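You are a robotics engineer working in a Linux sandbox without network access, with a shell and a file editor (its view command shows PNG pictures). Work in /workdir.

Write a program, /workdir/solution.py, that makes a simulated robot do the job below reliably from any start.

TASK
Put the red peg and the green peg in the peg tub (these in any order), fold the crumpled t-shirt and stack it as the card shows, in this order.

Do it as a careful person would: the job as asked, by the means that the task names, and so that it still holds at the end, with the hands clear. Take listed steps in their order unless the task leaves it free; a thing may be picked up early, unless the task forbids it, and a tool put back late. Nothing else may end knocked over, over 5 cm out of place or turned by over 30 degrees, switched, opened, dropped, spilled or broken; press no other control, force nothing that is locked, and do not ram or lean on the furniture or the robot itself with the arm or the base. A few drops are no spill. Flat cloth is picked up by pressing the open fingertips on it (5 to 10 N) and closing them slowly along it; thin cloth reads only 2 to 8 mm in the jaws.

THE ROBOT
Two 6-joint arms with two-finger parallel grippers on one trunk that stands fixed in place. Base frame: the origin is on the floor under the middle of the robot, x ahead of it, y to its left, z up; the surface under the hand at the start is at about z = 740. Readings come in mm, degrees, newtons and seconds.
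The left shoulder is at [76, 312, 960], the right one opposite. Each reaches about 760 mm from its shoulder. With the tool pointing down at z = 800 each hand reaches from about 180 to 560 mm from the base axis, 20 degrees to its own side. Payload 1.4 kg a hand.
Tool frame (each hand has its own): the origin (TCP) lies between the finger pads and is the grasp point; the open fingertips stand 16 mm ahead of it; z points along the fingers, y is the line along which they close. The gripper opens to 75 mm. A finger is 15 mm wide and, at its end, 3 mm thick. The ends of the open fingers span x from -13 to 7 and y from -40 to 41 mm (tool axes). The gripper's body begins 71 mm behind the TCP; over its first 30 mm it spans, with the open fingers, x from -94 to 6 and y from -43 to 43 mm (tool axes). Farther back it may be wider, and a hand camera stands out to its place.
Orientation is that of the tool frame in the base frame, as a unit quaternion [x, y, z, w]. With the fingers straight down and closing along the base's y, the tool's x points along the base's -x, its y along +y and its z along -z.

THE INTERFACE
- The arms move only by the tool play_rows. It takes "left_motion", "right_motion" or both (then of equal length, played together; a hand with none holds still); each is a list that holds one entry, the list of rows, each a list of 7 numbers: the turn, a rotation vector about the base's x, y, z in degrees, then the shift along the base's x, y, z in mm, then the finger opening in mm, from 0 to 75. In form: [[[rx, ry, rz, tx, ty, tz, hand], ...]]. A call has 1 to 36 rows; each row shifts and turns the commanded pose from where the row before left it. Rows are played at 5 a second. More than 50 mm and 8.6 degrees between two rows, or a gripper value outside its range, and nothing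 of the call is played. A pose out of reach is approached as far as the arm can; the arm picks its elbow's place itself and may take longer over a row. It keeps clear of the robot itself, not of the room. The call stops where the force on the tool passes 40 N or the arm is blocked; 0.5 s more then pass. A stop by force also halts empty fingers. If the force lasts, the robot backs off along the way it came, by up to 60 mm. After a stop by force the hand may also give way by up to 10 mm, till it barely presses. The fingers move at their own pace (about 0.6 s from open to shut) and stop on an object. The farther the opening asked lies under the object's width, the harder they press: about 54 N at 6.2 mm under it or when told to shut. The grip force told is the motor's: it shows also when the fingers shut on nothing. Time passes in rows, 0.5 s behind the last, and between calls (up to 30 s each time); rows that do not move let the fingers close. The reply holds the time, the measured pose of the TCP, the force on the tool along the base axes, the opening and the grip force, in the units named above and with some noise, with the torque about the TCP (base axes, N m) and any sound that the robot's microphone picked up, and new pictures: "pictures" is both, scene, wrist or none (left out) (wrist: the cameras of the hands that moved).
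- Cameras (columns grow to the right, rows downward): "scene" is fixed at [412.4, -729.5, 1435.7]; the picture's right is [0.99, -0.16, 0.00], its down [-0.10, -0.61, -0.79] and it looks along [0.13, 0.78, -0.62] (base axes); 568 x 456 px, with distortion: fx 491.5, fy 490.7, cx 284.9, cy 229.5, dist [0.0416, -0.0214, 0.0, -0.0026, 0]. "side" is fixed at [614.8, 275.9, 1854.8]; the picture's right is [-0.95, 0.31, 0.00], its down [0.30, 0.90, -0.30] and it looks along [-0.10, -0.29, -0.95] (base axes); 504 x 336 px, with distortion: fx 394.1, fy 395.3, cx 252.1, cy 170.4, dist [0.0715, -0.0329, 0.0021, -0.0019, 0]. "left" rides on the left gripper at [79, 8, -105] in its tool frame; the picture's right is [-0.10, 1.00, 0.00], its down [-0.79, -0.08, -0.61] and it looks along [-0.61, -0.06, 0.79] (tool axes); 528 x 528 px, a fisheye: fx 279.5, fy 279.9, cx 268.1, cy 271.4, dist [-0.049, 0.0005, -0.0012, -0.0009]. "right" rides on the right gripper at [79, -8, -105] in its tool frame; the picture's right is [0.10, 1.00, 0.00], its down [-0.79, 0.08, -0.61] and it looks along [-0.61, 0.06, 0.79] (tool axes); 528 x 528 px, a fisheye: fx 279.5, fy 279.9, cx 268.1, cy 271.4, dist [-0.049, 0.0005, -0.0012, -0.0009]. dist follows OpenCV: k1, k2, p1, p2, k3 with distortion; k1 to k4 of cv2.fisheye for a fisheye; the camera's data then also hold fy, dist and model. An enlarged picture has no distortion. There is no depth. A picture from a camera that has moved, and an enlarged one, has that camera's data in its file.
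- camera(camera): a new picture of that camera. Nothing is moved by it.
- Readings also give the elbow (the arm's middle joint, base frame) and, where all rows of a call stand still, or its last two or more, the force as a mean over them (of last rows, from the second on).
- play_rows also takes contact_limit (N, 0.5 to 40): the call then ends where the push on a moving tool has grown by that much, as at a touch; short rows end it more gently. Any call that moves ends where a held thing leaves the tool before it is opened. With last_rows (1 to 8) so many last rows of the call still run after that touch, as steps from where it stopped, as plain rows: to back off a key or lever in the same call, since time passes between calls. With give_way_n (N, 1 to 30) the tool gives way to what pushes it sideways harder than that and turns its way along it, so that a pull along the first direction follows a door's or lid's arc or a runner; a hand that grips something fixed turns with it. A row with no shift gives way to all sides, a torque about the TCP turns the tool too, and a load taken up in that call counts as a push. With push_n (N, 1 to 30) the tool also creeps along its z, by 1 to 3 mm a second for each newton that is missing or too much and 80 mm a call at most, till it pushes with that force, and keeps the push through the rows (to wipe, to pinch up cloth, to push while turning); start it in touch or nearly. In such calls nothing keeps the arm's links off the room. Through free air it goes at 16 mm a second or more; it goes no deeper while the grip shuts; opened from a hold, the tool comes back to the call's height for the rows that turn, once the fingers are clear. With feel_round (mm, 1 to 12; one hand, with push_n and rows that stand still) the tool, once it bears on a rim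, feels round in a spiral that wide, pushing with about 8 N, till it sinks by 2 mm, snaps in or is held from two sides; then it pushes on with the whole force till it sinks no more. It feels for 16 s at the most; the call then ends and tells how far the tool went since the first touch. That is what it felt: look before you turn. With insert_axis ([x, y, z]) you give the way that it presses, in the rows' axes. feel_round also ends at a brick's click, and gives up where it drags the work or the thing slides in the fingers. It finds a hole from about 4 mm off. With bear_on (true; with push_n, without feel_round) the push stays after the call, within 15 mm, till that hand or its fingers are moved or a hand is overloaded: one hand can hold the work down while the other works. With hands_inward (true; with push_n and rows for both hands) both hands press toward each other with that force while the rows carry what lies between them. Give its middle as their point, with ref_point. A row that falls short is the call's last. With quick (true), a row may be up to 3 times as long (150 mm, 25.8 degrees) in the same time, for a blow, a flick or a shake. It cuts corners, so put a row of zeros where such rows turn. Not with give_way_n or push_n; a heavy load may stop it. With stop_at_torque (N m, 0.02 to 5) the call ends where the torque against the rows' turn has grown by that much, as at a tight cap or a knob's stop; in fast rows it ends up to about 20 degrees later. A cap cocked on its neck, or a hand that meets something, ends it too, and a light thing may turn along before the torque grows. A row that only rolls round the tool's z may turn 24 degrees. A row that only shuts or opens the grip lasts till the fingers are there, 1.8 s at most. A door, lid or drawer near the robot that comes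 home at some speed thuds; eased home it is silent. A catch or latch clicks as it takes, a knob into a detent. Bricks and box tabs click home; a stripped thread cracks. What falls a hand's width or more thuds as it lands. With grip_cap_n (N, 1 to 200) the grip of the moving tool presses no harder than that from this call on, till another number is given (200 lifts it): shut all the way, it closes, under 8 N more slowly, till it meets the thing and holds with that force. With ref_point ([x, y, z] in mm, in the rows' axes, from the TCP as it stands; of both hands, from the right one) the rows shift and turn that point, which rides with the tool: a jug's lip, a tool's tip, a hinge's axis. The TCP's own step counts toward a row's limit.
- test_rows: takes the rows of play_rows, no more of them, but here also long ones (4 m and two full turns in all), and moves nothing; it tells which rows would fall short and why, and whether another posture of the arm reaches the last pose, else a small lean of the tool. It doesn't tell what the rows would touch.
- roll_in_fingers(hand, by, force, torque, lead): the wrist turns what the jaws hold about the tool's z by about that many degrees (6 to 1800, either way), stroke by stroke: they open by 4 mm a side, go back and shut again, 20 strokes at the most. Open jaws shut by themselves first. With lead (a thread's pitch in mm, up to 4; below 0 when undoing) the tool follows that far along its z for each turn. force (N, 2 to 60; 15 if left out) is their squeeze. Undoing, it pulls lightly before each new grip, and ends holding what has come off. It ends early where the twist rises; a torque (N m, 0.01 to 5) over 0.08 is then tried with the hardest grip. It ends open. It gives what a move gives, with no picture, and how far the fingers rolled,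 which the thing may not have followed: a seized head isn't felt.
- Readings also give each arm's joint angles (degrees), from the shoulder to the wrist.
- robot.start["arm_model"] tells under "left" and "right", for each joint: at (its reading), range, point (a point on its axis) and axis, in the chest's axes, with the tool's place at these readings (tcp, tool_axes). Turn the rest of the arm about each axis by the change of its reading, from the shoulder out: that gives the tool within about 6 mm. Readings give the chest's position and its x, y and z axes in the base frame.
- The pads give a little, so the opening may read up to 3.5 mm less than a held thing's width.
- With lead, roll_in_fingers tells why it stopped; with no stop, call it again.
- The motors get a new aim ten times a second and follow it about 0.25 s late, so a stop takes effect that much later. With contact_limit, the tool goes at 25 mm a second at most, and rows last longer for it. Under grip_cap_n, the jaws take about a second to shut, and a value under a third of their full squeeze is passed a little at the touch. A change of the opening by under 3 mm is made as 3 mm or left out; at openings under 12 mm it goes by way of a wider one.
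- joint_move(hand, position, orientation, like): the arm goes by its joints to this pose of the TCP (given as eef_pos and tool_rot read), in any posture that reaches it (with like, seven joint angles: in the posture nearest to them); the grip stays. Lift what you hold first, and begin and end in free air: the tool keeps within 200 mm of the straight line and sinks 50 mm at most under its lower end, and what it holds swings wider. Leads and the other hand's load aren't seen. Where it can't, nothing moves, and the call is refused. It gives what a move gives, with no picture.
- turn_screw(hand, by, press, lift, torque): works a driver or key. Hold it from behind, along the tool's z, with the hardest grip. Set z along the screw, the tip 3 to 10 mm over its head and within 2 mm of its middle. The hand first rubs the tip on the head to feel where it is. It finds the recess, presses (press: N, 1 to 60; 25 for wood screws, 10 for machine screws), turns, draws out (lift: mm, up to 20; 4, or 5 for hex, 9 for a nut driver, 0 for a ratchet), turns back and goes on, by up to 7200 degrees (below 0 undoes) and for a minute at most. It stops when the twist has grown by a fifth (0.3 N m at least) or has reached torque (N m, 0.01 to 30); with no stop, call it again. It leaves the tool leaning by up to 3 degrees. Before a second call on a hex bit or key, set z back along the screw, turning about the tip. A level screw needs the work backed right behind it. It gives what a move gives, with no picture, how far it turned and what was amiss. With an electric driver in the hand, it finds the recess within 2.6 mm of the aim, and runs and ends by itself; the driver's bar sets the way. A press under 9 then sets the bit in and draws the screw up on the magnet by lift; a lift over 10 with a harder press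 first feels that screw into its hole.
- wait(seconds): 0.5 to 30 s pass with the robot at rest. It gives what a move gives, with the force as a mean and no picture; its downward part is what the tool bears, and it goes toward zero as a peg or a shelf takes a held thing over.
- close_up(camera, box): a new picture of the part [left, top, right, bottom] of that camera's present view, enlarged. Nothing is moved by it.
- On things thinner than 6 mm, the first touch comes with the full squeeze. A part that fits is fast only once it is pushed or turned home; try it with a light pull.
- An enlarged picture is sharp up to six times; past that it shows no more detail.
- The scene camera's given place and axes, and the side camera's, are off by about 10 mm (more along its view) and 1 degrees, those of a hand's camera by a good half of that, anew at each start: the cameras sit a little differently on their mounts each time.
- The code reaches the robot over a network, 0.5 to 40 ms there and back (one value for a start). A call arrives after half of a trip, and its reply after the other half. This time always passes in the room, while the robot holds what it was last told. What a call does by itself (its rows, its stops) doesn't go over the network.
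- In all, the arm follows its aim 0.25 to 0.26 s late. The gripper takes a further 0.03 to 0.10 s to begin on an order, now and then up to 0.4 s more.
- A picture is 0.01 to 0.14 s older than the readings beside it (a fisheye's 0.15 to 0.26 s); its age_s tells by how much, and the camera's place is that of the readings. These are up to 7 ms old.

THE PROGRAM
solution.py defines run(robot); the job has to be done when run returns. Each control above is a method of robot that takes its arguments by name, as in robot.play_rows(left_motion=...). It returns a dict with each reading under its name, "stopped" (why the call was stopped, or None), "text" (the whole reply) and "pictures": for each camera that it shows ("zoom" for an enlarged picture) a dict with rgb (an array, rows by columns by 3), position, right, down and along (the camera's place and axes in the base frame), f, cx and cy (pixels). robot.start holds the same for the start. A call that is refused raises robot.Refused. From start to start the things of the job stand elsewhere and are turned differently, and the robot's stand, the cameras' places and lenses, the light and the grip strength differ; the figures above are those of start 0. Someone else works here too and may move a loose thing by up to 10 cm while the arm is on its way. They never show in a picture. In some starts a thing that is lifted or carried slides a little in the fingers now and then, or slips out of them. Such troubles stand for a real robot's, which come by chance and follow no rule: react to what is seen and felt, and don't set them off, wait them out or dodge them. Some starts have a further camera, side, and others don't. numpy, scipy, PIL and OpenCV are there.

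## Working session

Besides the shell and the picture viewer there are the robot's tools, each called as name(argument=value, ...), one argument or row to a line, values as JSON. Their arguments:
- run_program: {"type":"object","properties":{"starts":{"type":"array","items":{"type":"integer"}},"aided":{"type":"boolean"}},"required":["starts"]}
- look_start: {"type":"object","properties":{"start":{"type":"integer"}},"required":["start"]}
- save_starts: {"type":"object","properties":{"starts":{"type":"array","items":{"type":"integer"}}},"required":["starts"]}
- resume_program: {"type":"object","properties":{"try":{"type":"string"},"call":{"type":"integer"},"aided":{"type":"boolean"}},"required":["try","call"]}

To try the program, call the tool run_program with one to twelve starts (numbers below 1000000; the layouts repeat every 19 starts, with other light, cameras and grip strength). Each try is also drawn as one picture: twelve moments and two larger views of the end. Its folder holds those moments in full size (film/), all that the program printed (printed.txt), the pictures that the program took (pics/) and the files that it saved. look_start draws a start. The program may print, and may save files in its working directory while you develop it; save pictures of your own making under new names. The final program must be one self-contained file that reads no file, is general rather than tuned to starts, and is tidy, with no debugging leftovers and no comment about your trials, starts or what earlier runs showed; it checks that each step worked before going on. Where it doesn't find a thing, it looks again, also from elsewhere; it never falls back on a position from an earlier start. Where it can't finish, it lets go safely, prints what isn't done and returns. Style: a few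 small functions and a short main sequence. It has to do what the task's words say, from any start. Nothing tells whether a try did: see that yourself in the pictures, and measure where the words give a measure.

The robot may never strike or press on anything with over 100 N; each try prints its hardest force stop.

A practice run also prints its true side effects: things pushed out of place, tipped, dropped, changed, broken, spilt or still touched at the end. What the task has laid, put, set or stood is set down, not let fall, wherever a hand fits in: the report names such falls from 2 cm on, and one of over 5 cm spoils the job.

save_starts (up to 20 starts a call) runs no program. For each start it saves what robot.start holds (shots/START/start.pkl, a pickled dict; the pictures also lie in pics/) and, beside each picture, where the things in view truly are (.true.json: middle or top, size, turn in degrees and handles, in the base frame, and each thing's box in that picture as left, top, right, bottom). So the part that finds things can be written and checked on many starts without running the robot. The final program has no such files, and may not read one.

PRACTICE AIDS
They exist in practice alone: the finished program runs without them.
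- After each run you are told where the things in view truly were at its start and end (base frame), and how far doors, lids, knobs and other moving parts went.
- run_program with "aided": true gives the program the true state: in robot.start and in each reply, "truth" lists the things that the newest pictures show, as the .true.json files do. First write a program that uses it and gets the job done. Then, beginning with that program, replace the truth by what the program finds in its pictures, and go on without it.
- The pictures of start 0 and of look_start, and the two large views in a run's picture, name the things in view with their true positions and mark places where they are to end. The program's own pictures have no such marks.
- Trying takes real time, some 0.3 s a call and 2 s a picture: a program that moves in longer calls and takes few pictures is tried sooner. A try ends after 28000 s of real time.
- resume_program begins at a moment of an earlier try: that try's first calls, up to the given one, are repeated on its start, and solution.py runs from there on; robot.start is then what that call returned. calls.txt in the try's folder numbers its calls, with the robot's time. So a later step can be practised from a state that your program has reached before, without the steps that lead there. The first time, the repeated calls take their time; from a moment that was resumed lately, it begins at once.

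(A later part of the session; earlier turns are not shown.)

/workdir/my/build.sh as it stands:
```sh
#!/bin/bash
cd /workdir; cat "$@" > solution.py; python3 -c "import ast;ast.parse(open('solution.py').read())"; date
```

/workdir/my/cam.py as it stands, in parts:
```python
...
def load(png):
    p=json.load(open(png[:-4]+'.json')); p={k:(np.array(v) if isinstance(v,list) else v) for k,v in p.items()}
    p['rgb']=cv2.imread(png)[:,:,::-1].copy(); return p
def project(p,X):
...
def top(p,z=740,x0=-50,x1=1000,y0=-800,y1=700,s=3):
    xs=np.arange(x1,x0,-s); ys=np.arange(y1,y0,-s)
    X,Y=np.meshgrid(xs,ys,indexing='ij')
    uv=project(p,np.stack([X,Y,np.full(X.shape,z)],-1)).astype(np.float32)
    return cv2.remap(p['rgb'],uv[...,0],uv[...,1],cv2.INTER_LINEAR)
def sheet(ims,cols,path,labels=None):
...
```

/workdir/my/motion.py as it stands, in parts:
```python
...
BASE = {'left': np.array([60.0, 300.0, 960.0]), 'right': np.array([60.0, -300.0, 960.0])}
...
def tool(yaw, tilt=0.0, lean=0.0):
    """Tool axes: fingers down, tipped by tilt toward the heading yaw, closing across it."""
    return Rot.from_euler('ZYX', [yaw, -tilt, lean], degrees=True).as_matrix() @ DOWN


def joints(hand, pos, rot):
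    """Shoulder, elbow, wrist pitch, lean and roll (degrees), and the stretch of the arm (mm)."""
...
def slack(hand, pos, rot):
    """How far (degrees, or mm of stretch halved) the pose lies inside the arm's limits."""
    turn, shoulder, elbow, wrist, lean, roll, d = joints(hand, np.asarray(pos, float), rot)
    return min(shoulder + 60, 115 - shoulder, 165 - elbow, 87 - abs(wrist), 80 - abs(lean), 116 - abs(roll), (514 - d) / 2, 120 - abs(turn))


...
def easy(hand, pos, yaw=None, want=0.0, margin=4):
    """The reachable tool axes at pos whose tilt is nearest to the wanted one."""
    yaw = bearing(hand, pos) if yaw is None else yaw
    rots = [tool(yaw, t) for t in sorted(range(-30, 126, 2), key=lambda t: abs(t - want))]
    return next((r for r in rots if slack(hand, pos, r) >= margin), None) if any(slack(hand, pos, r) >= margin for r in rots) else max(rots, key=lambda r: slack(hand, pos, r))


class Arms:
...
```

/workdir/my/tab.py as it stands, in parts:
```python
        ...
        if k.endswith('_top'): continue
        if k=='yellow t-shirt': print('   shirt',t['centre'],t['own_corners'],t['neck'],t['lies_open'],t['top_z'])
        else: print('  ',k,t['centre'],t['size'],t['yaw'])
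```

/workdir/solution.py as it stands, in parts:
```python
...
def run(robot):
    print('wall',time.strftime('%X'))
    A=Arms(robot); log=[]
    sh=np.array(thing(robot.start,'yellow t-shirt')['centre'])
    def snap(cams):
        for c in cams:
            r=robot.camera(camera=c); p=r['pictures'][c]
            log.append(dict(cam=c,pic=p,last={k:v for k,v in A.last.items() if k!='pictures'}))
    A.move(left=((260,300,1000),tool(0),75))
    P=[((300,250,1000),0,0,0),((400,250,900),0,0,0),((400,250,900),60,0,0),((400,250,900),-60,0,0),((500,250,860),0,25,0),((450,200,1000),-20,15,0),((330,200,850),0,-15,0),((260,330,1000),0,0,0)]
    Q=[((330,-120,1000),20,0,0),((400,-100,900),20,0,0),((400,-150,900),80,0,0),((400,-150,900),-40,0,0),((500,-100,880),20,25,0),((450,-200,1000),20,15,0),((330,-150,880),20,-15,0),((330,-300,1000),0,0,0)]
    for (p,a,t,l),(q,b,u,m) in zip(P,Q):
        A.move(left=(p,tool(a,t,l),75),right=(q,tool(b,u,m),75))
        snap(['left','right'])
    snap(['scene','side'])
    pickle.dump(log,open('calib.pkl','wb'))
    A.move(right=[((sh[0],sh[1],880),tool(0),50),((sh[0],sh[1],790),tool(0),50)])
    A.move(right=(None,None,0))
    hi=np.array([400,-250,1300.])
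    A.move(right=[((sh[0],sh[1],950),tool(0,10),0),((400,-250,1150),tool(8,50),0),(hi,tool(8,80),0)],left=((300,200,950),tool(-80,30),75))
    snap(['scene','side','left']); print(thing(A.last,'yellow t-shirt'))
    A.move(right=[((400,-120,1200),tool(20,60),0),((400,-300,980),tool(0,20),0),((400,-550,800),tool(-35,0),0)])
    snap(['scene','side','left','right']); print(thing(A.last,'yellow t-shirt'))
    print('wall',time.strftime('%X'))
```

View /workdir/my/a.png

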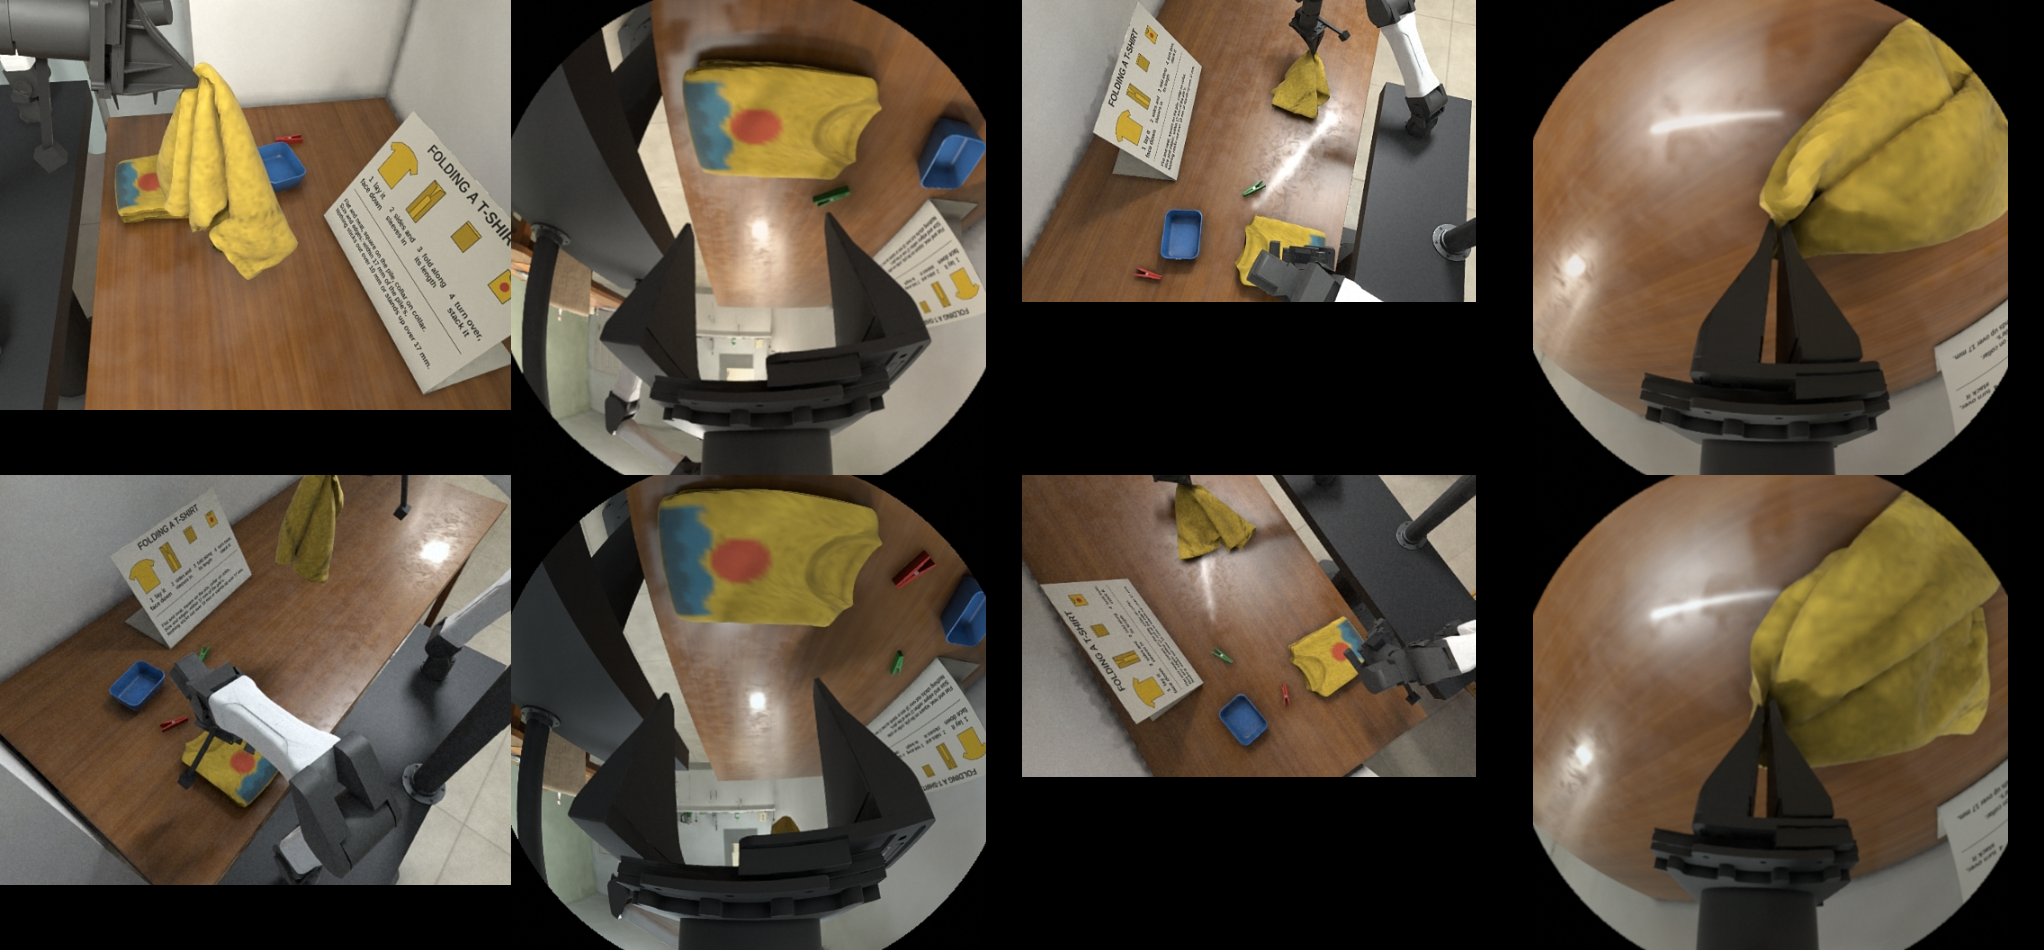

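```bash
cd /workdir; cat >> my/cam.py <<'E'
def rays(p,uv):
    uv=np.asarray(uv,float); sh=uv.shape[:-1]; uv=uv.reshape(-1,2)
    a=(uv[:,0]-p['cx'])/p['f']; b=(uv[:,1]-p['cy'])/p.get('fy',p['f']); k=p.get('dist')
    if p.get('model')=='fisheye':
        r=np.hypot(a,b)+1e-12; t=r.copy()
        for _ in range(10):
            t2=t*t; t=r/(1+t2*(k[0]+t2*(k[1]+t2*(k[2]+t2*k[3]))))
        d=np.stack([np.sin(t)*a/r,np.sin(t)*b/r,np.cos(t)],1)
    else:
        if k is not None:
            ab=cv2.undistortPoints(np.stack([a,b],1)[:,None],np.eye(3),np.array(k,float))[:,0]; a,b=ab.T
        d=np.stack([a,b,np.ones_like(a)],1); d/=np.linalg.norm(d,axis=1)[:,None]
    return (d@np.array([p['right'],p['down'],p['along']])).reshape(*sh,3)
def hit(p,uv,z):
    d=rays(p,uv); return p['position']+d*((z-p['position'][2])/d[...,2])[...,None]
E
python3 - <<'E'
import sys; sys.path.insert(0,'my')
from cam import *
import pickle
log=pickle.load(open('runs/004_start3/calib.pkl','rb'))
ims=[]
for e in log:
    im=top(e['pic'],747,x0=150,x1=800,y0=-400,y1=450,s=2.5).copy()
    for t in log[-1]['last']['truth']+log[0]['last']['truth']:
        if 'peg' in t['name']:
            c=t.get('centre',t.get('top')); cv2.drawMarker(im,(int((450-c[1])/2.5),int((800-c[0])/2.5)),(255,255,255),0,9)
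    ims.append(im)
sheet(ims,6,'my/a.png',[e['cam'] for e in log])
E
```

```text
(no output)
```

View /workdir/my/a.png

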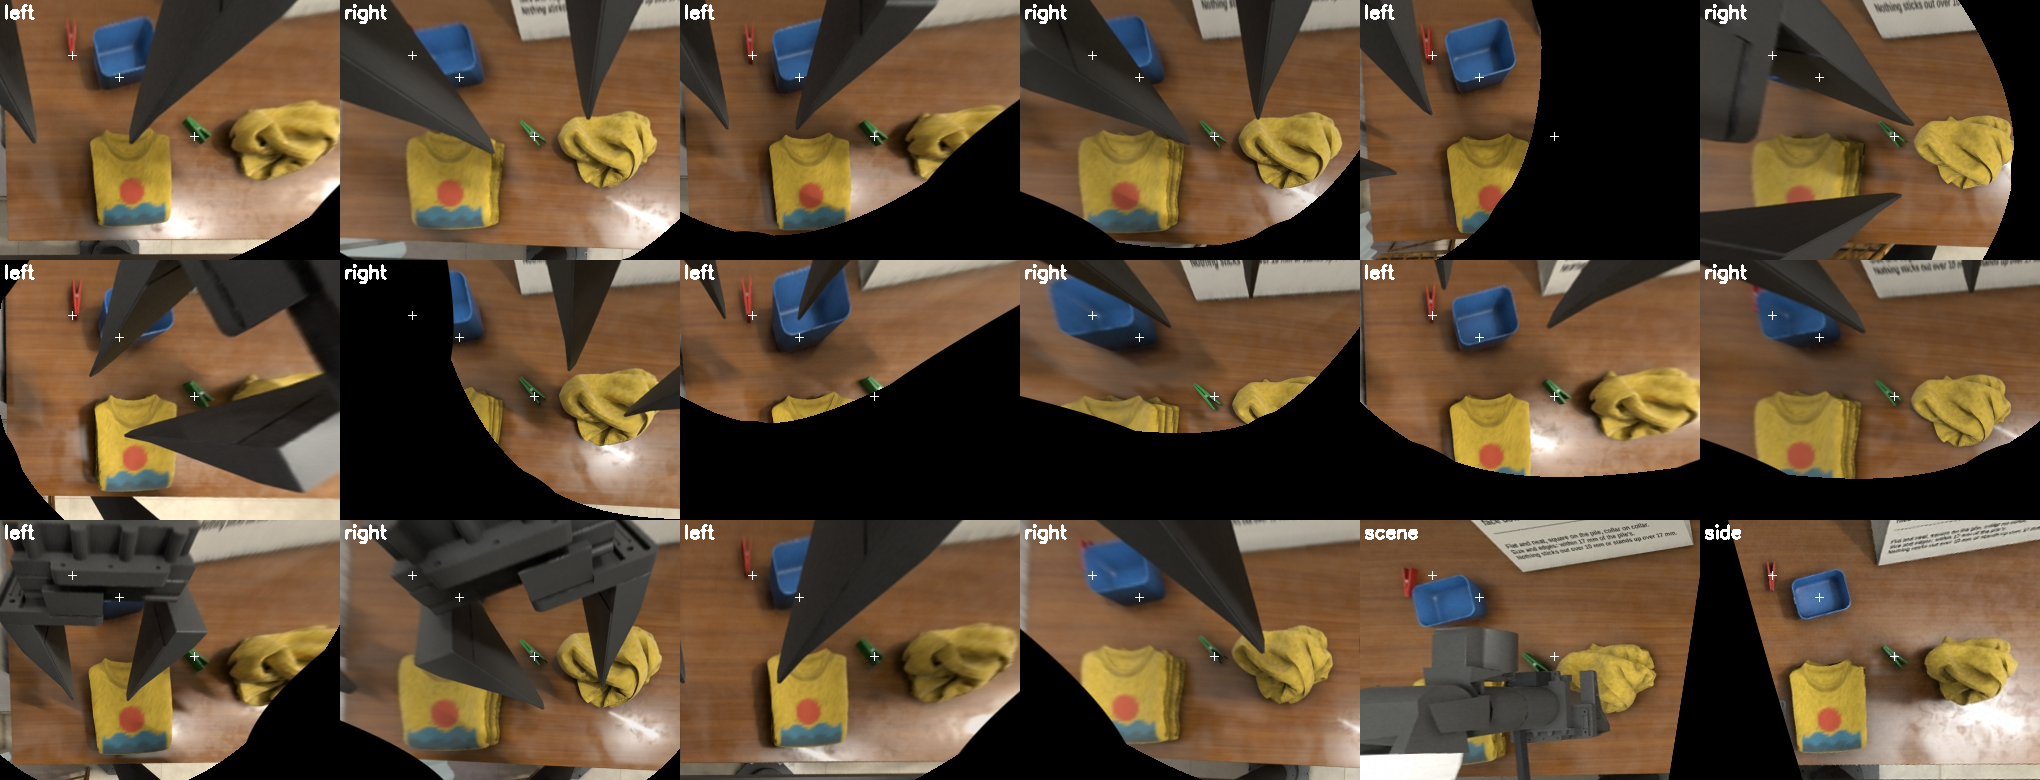

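```bash
cd /workdir; cat > my/ba.py <<'E'
import sys; sys.path.insert(0,'my')
from cam import *
from motion import *
import pickle
from scipy.optimize import least_squares
np.set_printoptions(suppress=True,linewidth=200,precision=1)
def feats(p):
    S=1.25; x1,y1=950,550
    im=top(p,750,x0=120,x1=x1,y0=-600,y1=y1,s=S)
    g=cv2.cvtColor(im,cv2.COLOR_RGB2GRAY)
    ok=cv2.erode((cv2.GaussianBlur(im,(0,0),2).max(2)>75).astype(np.uint8),np.ones((15,15)))
    g=cv2.createCLAHE(4,(8,8)).apply(g)
    k,d=cv2.SIFT_create(3000,contrastThreshold=0.015).detectAndCompute(g,ok)
    uv=np.array([a.pt for a in k]); X=np.stack([x1-uv[:,1]*S,y1-uv[:,0]*S,np.full(len(uv),750.)],1)
    D=X-p['position']; D/=np.linalg.norm(D,axis=1)[:,None]
    return X,D,np.sqrt(d/d.sum(1)[:,None])
def blob(p,name,guess):
    hsv=cv2.cvtColor(p['rgb'],cv2.COLOR_RGB2HSV).astype(int); h,s,v=hsv[...,0],hsv[...,1],hsv[...,2]
    m=((h<5)|(h>172))&(s>130)&(v>50) if name!='green peg' else (h>45)&(h<80)&(s>90)&(v>30)
    uv=np.argwhere(m)[:,::-1]
    if not len(uv): return
    X=hit(p,uv,guess[2]); near=np.linalg.norm(X-guess,axis=1)<75
    if near.sum()<30: return
    X=X[near]; c=X[:,:2].mean(0); u,sv,vt=np.linalg.svd(X[:,:2]-c,full_matrices=False)
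    a=(X[:,:2]-c)@vt.T; lo,hi=np.percentile(a,[1,99],axis=0); size=hi-lo
    if not 62<size[0]<85 or size[1]>34: return
    c=np.r_[c+(lo+hi)/2@vt,guess[2]]; d=c-p['position']; return d/np.linalg.norm(d)
def solve(run):
    log=pickle.load(open(run+'/calib.pkl','rb'))
    F=[feats(e['pic']) for e in log]; n=len(log)
    M=[]
    for i in range(n):
        for j in range(i):
            s=F[i][2]@F[j][2].T; s[np.linalg.norm(F[i][0][:,None,:2]-F[j][0][None,:,:2],axis=2)>90]=0
            b=s.argmax(1); top2=np.partition(s,-2,axis=1)[:,-2:]
            d=np.sqrt(np.maximum(2-2*top2,0)); ok=(d[:,1]<0.75*d[:,0])&(s.argmax(0)[b]==np.arange(len(b)))&(top2[:,1]>.85)
            a=np.where(ok)[0]
            if len(a)>=6: M+=[(i,j,*F[i][1][x],*F[j][1][b[x]],*F[i][0][x]) for x in a]
    M=np.array(M); I,J=M[:,0].astype(int),M[:,1].astype(int)
    truth={t['name']:t for e in log for t in e['last']['truth'] if 'centre' in t}
    G=[]
    for i,e in enumerate(log):
        for nm in ('red peg','green peg'):
            g=np.array(truth[nm]['centre']); d=blob(e['pic'],nm,g)
            if d is not None: G.append((i,*d,*g))
    G=np.array(G); GI=G[:,0].astype(int)
    P0=np.array([e['pic']['position'] for e in log])
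    flat=None
    def geo(x):
        x=x.reshape(n,6); R=Rot.from_rotvec(x[:,:3],degrees=True).as_matrix(); P=P0+x[:,3:]
        a=np.einsum('nij,nj->ni',R[I],M[:,2:5]); b=np.einsum('nij,nj->ni',R[J],M[:,5:8]); return x,R,P,a,b
    def res(x):
        x,R,P,a,b=geo(x)
        c=np.cross(a,b); e=((P[I]-P[J])*c).sum(1)/np.maximum(np.linalg.norm(c,axis=1),.05)
        g=np.einsum('nij,nj->ni',R[GI],G[:,1:4]); eg=np.cross(G[:,4:]-P[GI],g)
        out=[e/1.0,eg.ravel()/1.5,x[:,:3].ravel()/6,x[:,3:].ravel()/15]
        if flat is not None:
            pa=P[I]+a*((740-P[I][:,2])/a[:,2])[:,None]; pb=P[J]+b*((740-P[J][:,2])/b[:,2])[:,None]
            out.append((pa-pb)[flat,:2].ravel()/1.5)
        return np.concatenate(out)
    col=[]
    for m in M:
        p=log[int(m[0])]['pic']; u,v=project(p,m[8:11]).round().astype(int); 
        col.append(cv2.cvtColor(p['rgb'][max(v-6,0):v+7,max(u-6,0):u+7],cv2.COLOR_RGB2HSV).reshape(-1,3))
    flat=np.array([((c[:,0]>5)&(c[:,0]<18)&(c[:,1]>90)).mean()>.97 for c in col])
    x=np.zeros(n*6)
    for sc in (8,3,1): x=least_squares(res,x,loss='cauchy',f_scale=sc,max_nfev=25).x
    r=res(x); e=np.abs(r[:len(M)]); x=x.reshape(n,6)
    print(run,len(M),'flat',flat.sum(),'inl',(e<2).mean(),'ground',len(G),np.median(np.abs(r[len(M):len(M)+3*len(G)]))*1.5)
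    out=[]
    for i in sorted(range(n),key=lambda i:log[i]['cam']):
        en=log[i]; h=en['cam']; cnt=((e<2)&((I==i)|(J==i))).sum()
        if h in BASE:
            L=en['last']; pos=np.array(L[h+'_eef_pos']); rot=Rot.from_quat(L[h+'_tool_rot']).as_matrix(); q=joints(h,pos,rot)
            Rz=Rot.from_euler('z',-q[0],degrees=True).as_matrix(); R=Rot.from_rotvec(x[i,:3],degrees=True).as_matrix()
            tcp=P0[i]+x[i,3:]+R@(pos-P0[i])-pos
            print(h[0],'%4d'%cnt,'q',np.round(q[:6]),'rot(arm)',Rz@x[i,:3],'cam',Rz@x[i,3:],'tcp',Rz@tcp)
            out.append((h,cnt,pos,rot,P0[i],x[i]))
        else: print(h,cnt,x[i])
    pickle.dump(out,open(run+'/ba.pkl','wb'))
if __name__=='__main__':
    for r in sys.argv[1:]: solve(r)
E
export OMP_NUM_THREADS=1 OPENBLAS_NUM_THREADS=1; time (python3 my/ba.py runs/004_start3 runs/004_start0 > my/o1 & python3 my/ba.py runs/004_start13 runs/004_start18 >my/o2; wait); cat my/o1 my/o2
```

```text
runs/004_start3 8066 flat 3816 inl 1.0 ground 23 45.621028387543404
l  887 q [-10.   4.  97.  79.  -0.  10.] rot(arm) [ 21.2 -14.5  29.9] cam [ 211.8 -249.6 -363.2] tcp [ 211.1 -173.4 -325.8]
l  916 q [-8. 27. 89. 63. -0.  8.] rot(arm) [  4.5 -20.1  12.2] cam [ 105.4 -267.5 -264.2] tcp [ 133.1 -240.4 -229.6]
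l  441 q [-2. 22. 96. 61. -0. 62.] rot(arm) [  3.9 -16.9   3.3] cam [  40.4 -207.3 -263. ] tcp [  64.4 -197.7 -241.6]
l  633 q [-13.  24.  93.  62.  -0. -46.] rot(arm) [  3.4 -37.3   7.2] cam [ 101.2 -332.1 -262.7] tcp [ 161.9 -316.9 -212.7]
l  398 q [-7. 29. 97. 29.  3.  6.] rot(arm) [  6.3 -28.    2.8] cam [  36.7 -279.1 -182.7] tcp [  50.8 -269.7 -120.1]
l 1013 q [-14.  25.  69.  71.  -1.  -5.] rot(arm) [ 26.8 -15.4  24.7] cam [  98.6 -249.4 -338.5] tcp [ 106.3 -172.5 -298.7]
l  672 q [-16.  32.  97.  65.  -4.  15.] rot(arm) [ 0.3 -0.4  0.3] cam [ 165.8 -193.  -235.3] tcp [ 166.5 -192.1 -234.9]
l  758 q [  7.  -6. 106.  80.  -0.  -7.] rot(arm) [-5.4 -2.5  1.9] cam [ 164.5 -381.9 -363.2] tcp [ 169.6 -388.9 -357.8]
r 1447 q [ 32.  21.  75.  84.  -0. -12.] rot(arm) [-1.4  1.  -0.1] cam [ 180.6   41.9 -363.9] tcp [ 178.8   39.2 -364.9]
r 1419 q [ 30.  39.  70.  71.   0. -10.] rot(arm) [-1.7  1.1 -0. ] cam [ 108.    64.5 -266.9] tcp [ 106.    61.4 -268.1]
r  948 q [29. 30. 85. 65. -0. 51.] rot(arm) [ 0.1 -0.8  0.2] cam [  93.   180.7 -263. ] tcp [  94.2  181.  -262.3]
r  919 q [ 18.  29.  87.  65.  -0. -58.] rot(arm) [-3.7  1.8 -0.5] cam [  76.3   58.8 -262.5] tcp [  72.5   51.8 -259.6]
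r  908 q [24. 36. 80. 39. -2. -4.] rot(arm) [0.2 0.4 0.3] cam [  46.6  116.2 -203.3] tcp [  46.2  116.9 -204.2]
r 1659 q [15. 26. 68. 72.  1.  5.] rot(arm) [-0.  -0.3  0.1] cam [  87.2  200.9 -337.8] tcp [  87.6  201.1 -337.2]
r  839 q [27. 35. 86. 73.  2. -6.] rot(arm) [-0.4 -0.3  0.3] cam [ 157.9   90.9 -260.5] tcp [ 158.6   90.4 -260.2]
r  857 q [ 0.  9. 91. 80. -0. -0.] rot(arm) [ 0.7 -0.3  1.5] cam [ 138.2  281.2 -358.6] tcp [ 138.4  284.6 -358.2]
scene 633 [  41.5   10.3    9.4  -22.8  622.9 -817.8]
side 785 [    2.5   -18.5    -0.5    23.7  -364.6 -1048.9]
runs/004_start0 4807 flat 1701 inl 1.0 ground 21 85.8764084682397
l  558 q [-10.   3.  97.  80.  -0.  10.] rot(arm) [ 1.3 -0.4  0.7] cam [ 226.7 -219.5 -365.4] tcp [ 227.3 -216.1 -364.7]
l  630 q [-8. 27. 90. 64. -0.  8.] rot(arm) [ 0.5 -0.2  0.8] cam [ 121.1 -235.1 -265. ] tcp [ 121.4 -233.1 -264.7]
l  369 q [-2. 22. 97. 61. -0. 62.] rot(arm) [14.1  2.8 22.9] cam [  57.4 -177.6 -262.5] tcp [  18.7 -143.8 -242.8]
l  461 q [-13.  24.  94.  62.  -0. -46.] rot(arm) [ 0.8 -0.7  3.8] cam [ 110.9 -301.2 -263.1] tcp [ 116.1 -296.3 -263.3]
l  304 q [-7. 28. 97. 29.  3.  6.] rot(arm) [ 2.4 -1.3 10. ] cam [  51.6 -247.  -182.6] tcp [  49.9 -224.4 -179.2]
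l  586 q [-14.  26.  67.  72.  -1.  -5.] rot(arm) [41.2  4.1 21.7] cam [ 104.6 -221.3 -341.3] tcp [  87.2 -128.7 -325.9]
l  429 q [-16.  32.  97.  65.  -4.  15.] rot(arm) [ 0.2  0.3 -0.3] cam [ 173.  -163.5 -233.6] tcp [ 172.4 -163.3 -233.8]
l  554 q [  6.  -6. 106.  80.   0.  -6.] rot(arm) [ 0.1 -0.9  0.4] cam [ 184.7 -353.8 -361.3] tcp [ 186.4 -353.2 -360.1]
r  869 q [ 32.  21.  74.  84.  -0. -12.] rot(arm) [-4.4 -2.9 -9.3] cam [ 207.9   55.1 -363.6] tcp [ 209.9   34.3 -357.9]
r  753 q [ 29.  39.  70.  71.  -0. -10.] rot(arm) [ 15.3 -27.9   2.7] cam [ 133.5   83.8 -263. ] tcp [ 172.4  110.2 -211.2]
r  535 q [29. 30. 85. 65.  0. 51.] rot(arm) [ 0.2 -0.3 -0.2] cam [ 121.5  199.  -263.2] tcp [ 122.4  199.2 -262.7]
r  451 q [ 18.  29.  87.  65.  -0. -58.] rot(arm) [ -6.1  -2.8 -16. ] cam [  99.7   80.3 -262.9] tcp [  84.1   58.4 -253.1]
r  464 q [25. 36. 81. 38. -2. -5.] rot(arm) [ 13.9 -23.8  -4.1] cam [  72.5  134.  -203.1] tcp [  86.8  133.5 -151.3]
r  817 q [15. 27. 67. 72.  1.  5.] rot(arm) [-1.3 -0.  -2.6] cam [ 107.4  224.1 -339. ] tcp [ 108.1  217.6 -339.3]
r  517 q [27. 34. 86. 74.  2. -7.] rot(arm) [ 25.9 -17.7   0.2] cam [ 187.4  104.7 -266. ] tcp [ 220.3  153.3 -232.4]
r  516 q [ 0.  9. 90. 80. -0. -0.] rot(arm) [-1.   0.4 -3.3] cam [ 153.2  312.1 -362.8] tcp [ 152.8  305.6 -363.5]
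scene 407 [  -0.5    0.1   -0.6   -8.3  733.2 -695.7]
side 394 [    9.4     0.3    -0.3  -210.7  -272.2 -1114.8]
runs/004_start13 4868 flat 1609 inl 1.0 ground 27 68.57076378887733
l  495 q [-10.   3.  97.  80.   0.  10.] rot(arm) [  3.1 -18.1   8.5] cam [ 212.  -205.9 -364.6] tcp [ 238.  -187.2 -334. ]
l  444 q [-8. 27. 89. 64.  0.  8.] rot(arm) [-12.1  -9.2   0.9] cam [ 104.5 -224.9 -263.9] tcp [ 120.2 -244.1 -248.7]
l  270 q [-2. 22. 97. 61. -0. 62.] rot(arm) [ 0.4 -1.5  8.2] cam [  45.4 -163.5 -262.8] tcp [  38.2 -156.9 -261.2]
l  326 q [-14.  25.  93.  62.   0. -46.] rot(arm) [-16.5 -11.3  -1.7] cam [  96.7 -287.9 -262.2] tcp [ 112.  -315.2 -228.8]
l  205 q [-7. 29. 96. 30.  3.  6.] rot(arm) [-24.7  -7.    3. ] cam [  38.7 -233.5 -184.6] tcp [  45.4 -250.6 -168.5]
l  446 q [-14.  25.  68.  72.  -1.  -5.] rot(arm) [2.3 0.1 0.5] cam [  93.1 -207.1 -341.8] tcp [  93.  -202.9 -342.6]
l  326 q [-16.  32.  97.  64.  -4.  15.] rot(arm) [1.5 0.1 7.4] cam [ 158.8 -151.  -231.9] tcp [ 157.1 -141.3 -231.7]
l  455 q [  7.  -5. 105.  80.   0.  -6.] rot(arm) [  0.  -21.2   7.9] cam [ 171.4 -338.5 -363.7] tcp [ 205.2 -325.2 -328.1]
r  917 q [ 32.  22.  74.  84.   0. -13.] rot(arm) [ 8.8 -5.2  6. ] cam [ 205.9   75.4 -363.4] tcp [ 214.7   99.6 -355.1]
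r  954 q [ 30.  38.  71.  71.   0. -10.] rot(arm) [ 5.4 -4.2  1.6] cam [ 134.9   99.8 -266.3] tcp [ 142.3  111.8 -260. ]
r  588 q [30. 30. 85. 65. -0. 51.] rot(arm) [-0.3 -0.7  1.9] cam [ 121.   214.1 -263. ] tcp [ 120.1  215.1 -262.7]
r  513 q [ 18.  29.  87.  65.  -0. -58.] rot(arm) [ -4.5   1.2 -10.5] cam [  94.7   99.3 -263.3] tcp [  79.6   83.7 -258.7]
r  610 q [25. 36. 81. 38. -2. -5.] rot(arm) [ 0.  -9.8 -5.6] cam [  69.6  152.1 -203.4] tcp [  77.2  140.2 -182.5]
r 1050 q [14. 26. 68. 71.  1.  5.] rot(arm) [  4.3 -11.7  -1.8] cam [ 102.3  243.7 -338.2] tcp [ 116.9  245.5 -314.3]
r  797 q [27. 35. 86. 74.  1. -7.] rot(arm) [ 0.2  0.  -0.1] cam [ 182.8  126.  -263.9] tcp [ 182.7  126.3 -263.9]
r  602 q [ 0.  9. 91. 80. -0. -1.] rot(arm) [12.4 -1.   0.6] cam [ 144.8  325.1 -362.1] tcp [ 146.3  348.1 -356.6]
scene 349 [   -0.     -5.6     0.3   -73.8   902.3 -1054.6]
side 389 [  -7.5  -22.     0.9  370.7 -632.6 -392.5]
runs/004_start18 6004 flat 2833 inl 1.0 ground 18 75.0854431992457
l  774 q [-10.   3.  97.  80.  -0.  10.] rot(arm) [ 7.5 -0.5  7.1] cam [ 162.8 -148.5 -365.2] tcp [ 161.4 -125.3 -362.2]
l  715 q [-7. 27. 89. 64. -0.  7.] rot(arm) [ 5.  -0.2  5.1] cam [  56.2 -167.4 -264.4] tcp [  55.7 -151.3 -263.1]
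l  479 q [-2. 22. 97. 61.  0. 62.] rot(arm) [16.2  6.1 12.7] cam [   4.2 -100.6 -263. ] tcp [ -24.6  -67.2 -242.2]
l  540 q [-14.  25.  93.  62.   0. -46.] rot(arm) [ -2.5 -25.6  18.3] cam [  43.1 -234.9 -263.3] tcp [  99.4 -213.6 -225.9]
l  239 q [-7. 28. 97. 29.  2.  6.] rot(arm) [  2.8 -30.2  16.5] cam [  -8.1 -175.6 -182.3] tcp [  -0.7 -138.7 -116.1]
l  810 q [-14.  25.  68.  72.  -1.  -5.] rot(arm) [16.6  9.7 10.6] cam [  38.7 -155.1 -341.5] tcp [  22.9 -111.9 -356.3]
l  441 q [-16.  32.  98.  64.  -4.  15.] rot(arm) [7.5 0.5 8.6] cam [ 104.1 -100.8 -233.7] tcp [ 100.4  -77.8 -231.7]
l  671 q [  7.  -5. 106.  80.  -0.  -6.] rot(arm) [ 1.3 -4.6  4.4] cam [ 142.2 -269.4 -362.6] tcp [ 151.4 -260.8 -356.2]
r 1095 q [ 32.  22.  74.  84.   0. -12.] rot(arm) [-2.8 -6.  -2.5] cam [ 207.9  149.1 -364.3] tcp [ 217.8  140.6 -354.9]
r 1104 q [ 30.  39.  70.  71.   0. -10.] rot(arm) [ -8.1 -29.7 -12.6] cam [ 131.2  175.5 -263.6] tcp [ 167.7  142.3 -209.1]
r  556 q [29. 30. 85. 65.  0. 51.] rot(arm) [1.  0.4 1. ] cam [ 116.9  292.  -262.8] tcp [ 115.1  294.6 -261.8]
r  521 q [ 18.  29.  87.  64.   0. -58.] rot(arm) [-3.5 -5.8 -3.7] cam [  77.3  173.  -262.5] tcp [  83.1  163.6 -253.3]
r  527 q [25. 36. 81. 38. -2. -5.] rot(arm) [ 14.2 -12.7  -3.3] cam [  61.6  226.7 -200.9] tcp [  72.3  231.5 -173.7]
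r 1318 q [14. 27. 67. 72.  1.  5.] rot(arm) [ 3.6 -7.8  0.1] cam [  77.   316.3 -337.8] tcp [  87.   321.1 -322.1]
r  780 q [27. 35. 86. 74.  2. -7.] rot(arm) [0.7 0.8 1.4] cam [ 176.8  200.9 -263.3] tcp [ 175.   203.5 -264. ]
r  663 q [ 0.  9. 91. 80. -0. -0.] rot(arm) [1.3 1.4 1.9] cam [ 104.5  390.8 -362.7] tcp [ 101.6  395.7 -364.3]
scene 354 [   8.3   -3.     5.9  303.3 -393.4 -921.6]
side 421 [    3.8     1.8     0.7  -236.6     3.  -1121. ]
real	1m6.105s
user	1m49.449s
sys	0m5.092s
```

```bash
cd /workdir; python3 - <<'E'
s=open('my/ba.py').read()
old=s[s.index('    def res(x):'):s.index('    col=[]')]
new='''    SC=[10.]
    rob=lambda r: np.sign(r)*SC[0]*np.sqrt(np.log1p((r/SC[0])**2))
    def res(x):
        x,R,P,a,b=geo(x)
        t=P[I]-P[J]; nn=np.cross(t,a); mm=np.cross(t,b)
        e=(nn*b).sum(1)/np.sqrt((nn**2).sum(1)+(mm**2).sum(1)+100)*400
        g=np.einsum('nij,nj->ni',R[GI],G[:,1:4]); d=G[:,4:]-P[GI]; eg=np.cross(d/np.linalg.norm(d,axis=1)[:,None],g)*400
        pa=P[I]+a*((740-P[I][:,2])/a[:,2])[:,None]-P[J]
        ef=np.cross(pa/np.linalg.norm(pa,axis=1)[:,None],b)*400
        return np.concatenate([rob(e),rob(eg.ravel()/1.5),x[:,:3].ravel()/4,x[:,3:].ravel()/12,rob(ef[flat].ravel()/1.5)])
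'''
s=s.replace(old,new).replace("    for sc in (8,3,1): x=least_squares(res,x,loss='cauchy',f_scale=sc,max_nfev=25).x","    for sc in (10,3,1):\n        SC[0]=sc; x=least_squares(res,x,method='lm',max_nfev=8*110).x")
s=s.replace("print(h[0],'%4d'%cnt,'q',np.round(q[:6]),'rot(arm)',Rz@x[i,:3],'cam',Rz@x[i,3:],'tcp',Rz@tcp)","print(h[0],cnt,*np.round(q[:6]).astype(int),'| rot',*np.round(Rz@x[i,:3],1),'| cam',*np.round(Rz@x[i,3:]).astype(int),'| tcp',*np.round(Rz@tcp).astype(int))")
open('my/ba.py','w').write(s)
E
export OMP_NUM_THREADS=1 OPENBLAS_NUM_THREADS=1; time (python3 my/ba.py runs/004_start3 runs/004_start0 > my/o1 & python3 my/ba.py runs/004_start13 runs/004_start18 >my/o2; wait); cat my/o1 my/o2
```

```text
runs/004_start3 8066 flat 3816 inl 0.7929580957103893 ground 23 0.6481352751646317
l 709 -10 4 97 79 0 10 | rot -1.2 2.1 -0.5 | cam 1 5 2 | tcp -3 2 -1
l 686 -8 27 89 63 0 8 | rot -1.3 2.3 -0.7 | cam 1 2 5 | tcp -3 -2 2
l 315 -2 22 96 61 0 62 | rot -0.8 2.4 -1.4 | cam 3 4 0 | tcp 0 1 -3
l 445 -13 24 93 62 0 -46 | rot -1.6 3.3 0.8 | cam 2 4 0 | tcp -3 1 -1
l 272 -7 29 97 29 3 6 | rot -1.3 3.4 -2.5 | cam 3 5 2 | tcp -1 -2 -5
l 794 -14 25 69 71 -1 -5 | rot -1.1 2.3 -0.5 | cam 3 3 1 | tcp -1 0 -3
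l 488 -16 32 97 65 -4 15 | rot -0.9 1.2 -0.7 | cam 7 5 5 | tcp 4 3 4
l 577 7 -6 106 80 0 -7 | rot -1.7 2.5 -0.6 | cam 7 -5 -4 | tcp 2 -9 -7
r 1219 32 21 75 84 0 -12 | rot -0.7 0.7 2.1 | cam -1 -6 -5 | tcp -2 -5 -6
r 1215 30 39 70 71 0 -10 | rot -0.7 1.0 2.7 | cam 1 -6 -5 | tcp -1 -3 -6
r 752 29 30 85 65 0 51 | rot -0.7 0.8 2.4 | cam 4 0 -5 | tcp 0 1 -7
r 759 18 29 87 65 0 -58 | rot -0.4 1.1 2.9 | cam -6 -8 -6 | tcp -5 -6 -6
r 722 24 36 80 39 -2 -4 | rot -1.8 1.3 1.8 | cam 3 -9 -3 | tcp 2 -8 -6
r 1402 15 26 68 72 1 5 | rot -1.3 0.8 2.5 | cam 2 -6 -3 | tcp 0 -4 -5
r 696 27 35 86 73 2 -6 | rot 0.0 0.3 2.5 | cam 0 -8 -7 | tcp -1 -6 -7
r 643 0 9 91 80 0 0 | rot -0.3 0.4 2.5 | cam 0 -7 -5 | tcp -1 -4 -6
scene 470 [ -1.1  -1.4  -1.1 -13.2 -18.1  -2.1]
side 628 [ 0.2 -0.  -0.5  0.5 -6.1  8.2]
runs/004_start0 4807 flat 1701 inl 0.716039109631787 ground 21 0.3612918536812352
l 369 -10 3 97 80 0 10 | rot -0.5 -1.1 0.0 | cam -6 2 -4 | tcp -4 1 -2
l 463 -8 27 90 64 0 8 | rot -0.6 -0.9 -0.1 | cam -7 2 -5 | tcp -5 0 -4
l 281 -2 22 97 61 0 62 | rot -0.5 -1.5 -1.1 | cam -7 -2 -4 | tcp -3 -4 -3
l 331 -13 24 94 62 0 -46 | rot -0.4 -1.1 0.7 | cam -5 2 -6 | tcp -2 2 -4
l 188 -7 28 97 29 3 6 | rot -0.3 -0.5 -1.5 | cam -5 2 -3 | tcp -4 -1 -2
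l 429 -14 26 67 72 -1 -5 | rot -0.5 -1.1 -0.0 | cam -3 4 -8 | tcp -2 3 -6
l 284 -16 32 97 65 -4 15 | rot -0.3 -2.2 -0.7 | cam -5 2 -5 | tcp -1 1 -3
l 391 6 -6 106 80 0 -6 | rot -0.6 -1.2 -0.1 | cam -3 1 -5 | tcp -1 0 -3
r 681 32 21 74 84 0 -12 | rot 3.0 -0.2 -1.5 | cam 1 5 -5 | tcp 1 9 -5
r 578 29 39 70 71 0 -10 | rot 2.9 0.2 -1.3 | cam -1 3 -3 | tcp -1 6 -4
r 384 29 30 85 65 0 51 | rot 2.5 0.9 -1.7 | cam -5 3 -8 | tcp -5 7 -5
r 317 18 29 87 65 0 -58 | rot 2.8 -0.7 -0.7 | cam 2 1 1 | tcp 2 6 -1
r 295 25 36 81 38 -2 -5 | rot 2.9 0.1 -0.2 | cam -2 1 -3 | tcp -2 3 -4
r 640 15 27 67 72 1 5 | rot 3.3 -0.0 -0.3 | cam 0 5 -7 | tcp 0 9 -6
r 387 27 34 86 74 2 -7 | rot 2.8 -0.8 -2.3 | cam 0 1 -4 | tcp 2 4 -3
r 359 0 9 90 80 0 0 | rot 3.3 -0.4 -0.9 | cam 0 7 -6 | tcp 1 12 -5
scene 256 [-0.3  0.1 -1.1 -1.9  1.4  0.4]
side 251 [ 0.   0.6 -0.2 -5.8  4.2 -4.8]
runs/004_start13 4868 flat 1609 inl 0.7054231717337716 ground 27 0.5584998508625308
l 306 -10 3 97 80 0 10 | rot -0.0 0.7 -1.8 | cam 1 8 -1 | tcp 0 5 -2
l 292 -8 27 89 64 0 8 | rot -0.3 0.7 -2.3 | cam 0 6 -3 | tcp -1 3 -4
l 185 -2 22 97 61 0 62 | rot -0.1 0.7 -2.2 | cam -5 2 -6 | tcp -4 0 -6
l 205 -14 25 93 62 0 -46 | rot -0.7 -0.1 -1.0 | cam 4 4 -8 | tcp 3 2 -7
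l 99 -7 29 96 30 3 6 | rot 1.1 3.5 -1.9 | cam 3 5 12 | tcp -1 2 5
l 271 -14 25 68 72 -1 -5 | rot 0.6 0.0 -1.4 | cam 5 8 -9 | tcp 5 6 -9
l 209 -16 32 97 64 -4 15 | rot -0.8 -0.3 -2.3 | cam 1 8 -4 | tcp 2 4 -3
l 299 7 -5 105 80 0 -6 | rot -0.2 0.2 -1.9 | cam 2 3 -8 | tcp 1 0 -9
r 702 32 22 74 84 0 -13 | rot 0.8 1.2 1.0 | cam -6 -2 7 | tcp -8 1 5
r 744 30 38 71 71 0 -10 | rot 0.9 1.7 1.6 | cam -5 -2 10 | tcp -8 2 7
r 443 30 30 85 65 0 51 | rot 0.5 1.6 1.3 | cam -1 -8 5 | tcp -6 -6 4
r 365 18 29 87 65 0 -58 | rot 1.2 1.2 2.3 | cam -1 3 9 | tcp -1 7 7
r 424 25 36 81 38 -2 -5 | rot 0.7 1.8 1.1 | cam -9 -3 7 | tcp -10 0 3
r 793 14 26 68 71 1 5 | rot 0.8 1.2 1.8 | cam -6 -1 2 | tcp -8 3 0
r 631 27 35 86 74 1 -7 | rot 1.2 0.9 1.1 | cam 1 -4 10 | tcp -1 -1 9
r 440 0 9 91 80 0 -1 | rot 1.5 1.4 1.8 | cam -1 2 4 | tcp -4 7 3
scene 204 [-1.1 -1.8  0.8 -5.1 -9.8  3.6]
side 256 [ 0.1  0.5  0.4 -3.3 -6.1  1.5]
runs/004_start18 6004 flat 2833 inl 0.7909726848767489 ground 18 0.6357801671472719
l 624 -10 3 97 80 0 10 | rot -0.8 1.1 -1.3 | cam 1 12 -6 | tcp -1 9 -8
l 580 -7 27 89 64 0 7 | rot -0.8 1.0 -1.5 | cam 2 9 -2 | tcp 0 6 -3
l 405 -2 22 97 61 0 62 | rot -0.6 2.1 -2.2 | cam -5 15 -6 | tcp -7 12 -8
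l 421 -14 25 93 62 0 -46 | rot -1.6 1.5 0.3 | cam 7 1 -9 | tcp 5 -2 -9
l 133 -7 28 97 29 2 6 | rot 0.7 2.5 -3.9 | cam 5 16 1 | tcp 3 9 -4
l 616 -14 25 68 72 -1 -5 | rot 0.0 0.6 -1.3 | cam 9 8 -5 | tcp 8 6 -6
l 308 -16 32 98 64 -4 15 | rot -1.3 -0.1 -2.3 | cam 8 15 -1 | tcp 8 11 -1
l 512 7 -5 106 80 0 -6 | rot -1.0 1.6 -1.4 | cam 10 2 -9 | tcp 6 -2 -11
r 932 32 22 74 84 0 -12 | rot 0.4 2.6 -2.9 | cam -9 3 11 | tcp -15 0 8
r 921 30 39 70 71 0 -10 | rot 0.5 3.0 -0.4 | cam -10 -1 18 | tcp -16 0 14
r 447 29 30 85 65 0 51 | rot -0.0 3.2 -0.7 | cam -9 -10 10 | tcp -14 -11 8
r 412 18 29 87 64 0 -58 | rot 0.6 2.9 1.0 | cam 0 3 11 | tcp -4 5 8
r 412 25 36 81 38 -2 -5 | rot 1.5 4.1 -2.4 | cam -14 0 9 | tcp -19 -3 1
r 1131 14 27 67 72 1 5 | rot 0.7 3.3 -0.2 | cam -9 -2 8 | tcp -14 -1 3
r 628 27 35 86 74 2 -7 | rot 0.1 1.3 -0.8 | cam -2 -9 20 | tcp -5 -10 19
r 507 0 9 91 80 0 0 | rot 0.5 3.5 0.6 | cam -1 6 8 | tcp -8 8 4
scene 240 [ -1.    0.7  -0.2  -9.4 -12.4   0.5]
side 269 [-0.1  0.3  0.1 -0.6  9.2  9.3]
real	1m13.744s
user	2m8.361s
sys	0m5.089s
```

```bash
cd /workdir
python3 - <<'E'
import sys; sys.path.insert(0,'my')
from cam import *
from scipy.spatial.transform import Rotation as Rot
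import pickle
ims=[]
for s in (3,18):
    run=f'runs/004_start{s}'
    log=[e for e in pickle.load(open(run+'/calib.pkl','rb')) if e['cam']=='right']
    ba=[b for b in pickle.load(open(run+'/ba.pkl','rb')) if b[0]=='right']
    for k in ((1,3,5) if s==3 else (2,3,4)):
        p=dict(log[k]['pic']); x=ba[k][5]; R=Rot.from_rotvec(x[:3],degrees=True).as_matrix()
        p['position']=p['position']+x[3:]
        for a in ('right','down','along'): p[a]=R@p[a]
        t=[t for t in log[k]['last']['truth']+log[0]['last']['truth'] if t['name']=='yellow t-shirt'][0]
        c=t['centre']; S=.55
        im=top(p,745,c[0]-150,c[0]+170,c[1]-160,c[1]+160,S).copy()
        for n,q in zip(('H1','H2','S1','S2','N'),t['own_corners']+[t['neck']]):
            u=(int((c[1]+160-q[1])/S),int((c[0]+170-q[0])/S)); cv2.circle(im,u,4,(255,0,255),-1); cv2.putText(im,n,u,0,.5,(0,0,255),1)
        ims.append(im)
sheet(ims,3,'my/a.png')
E
```

```text
(no output)
```

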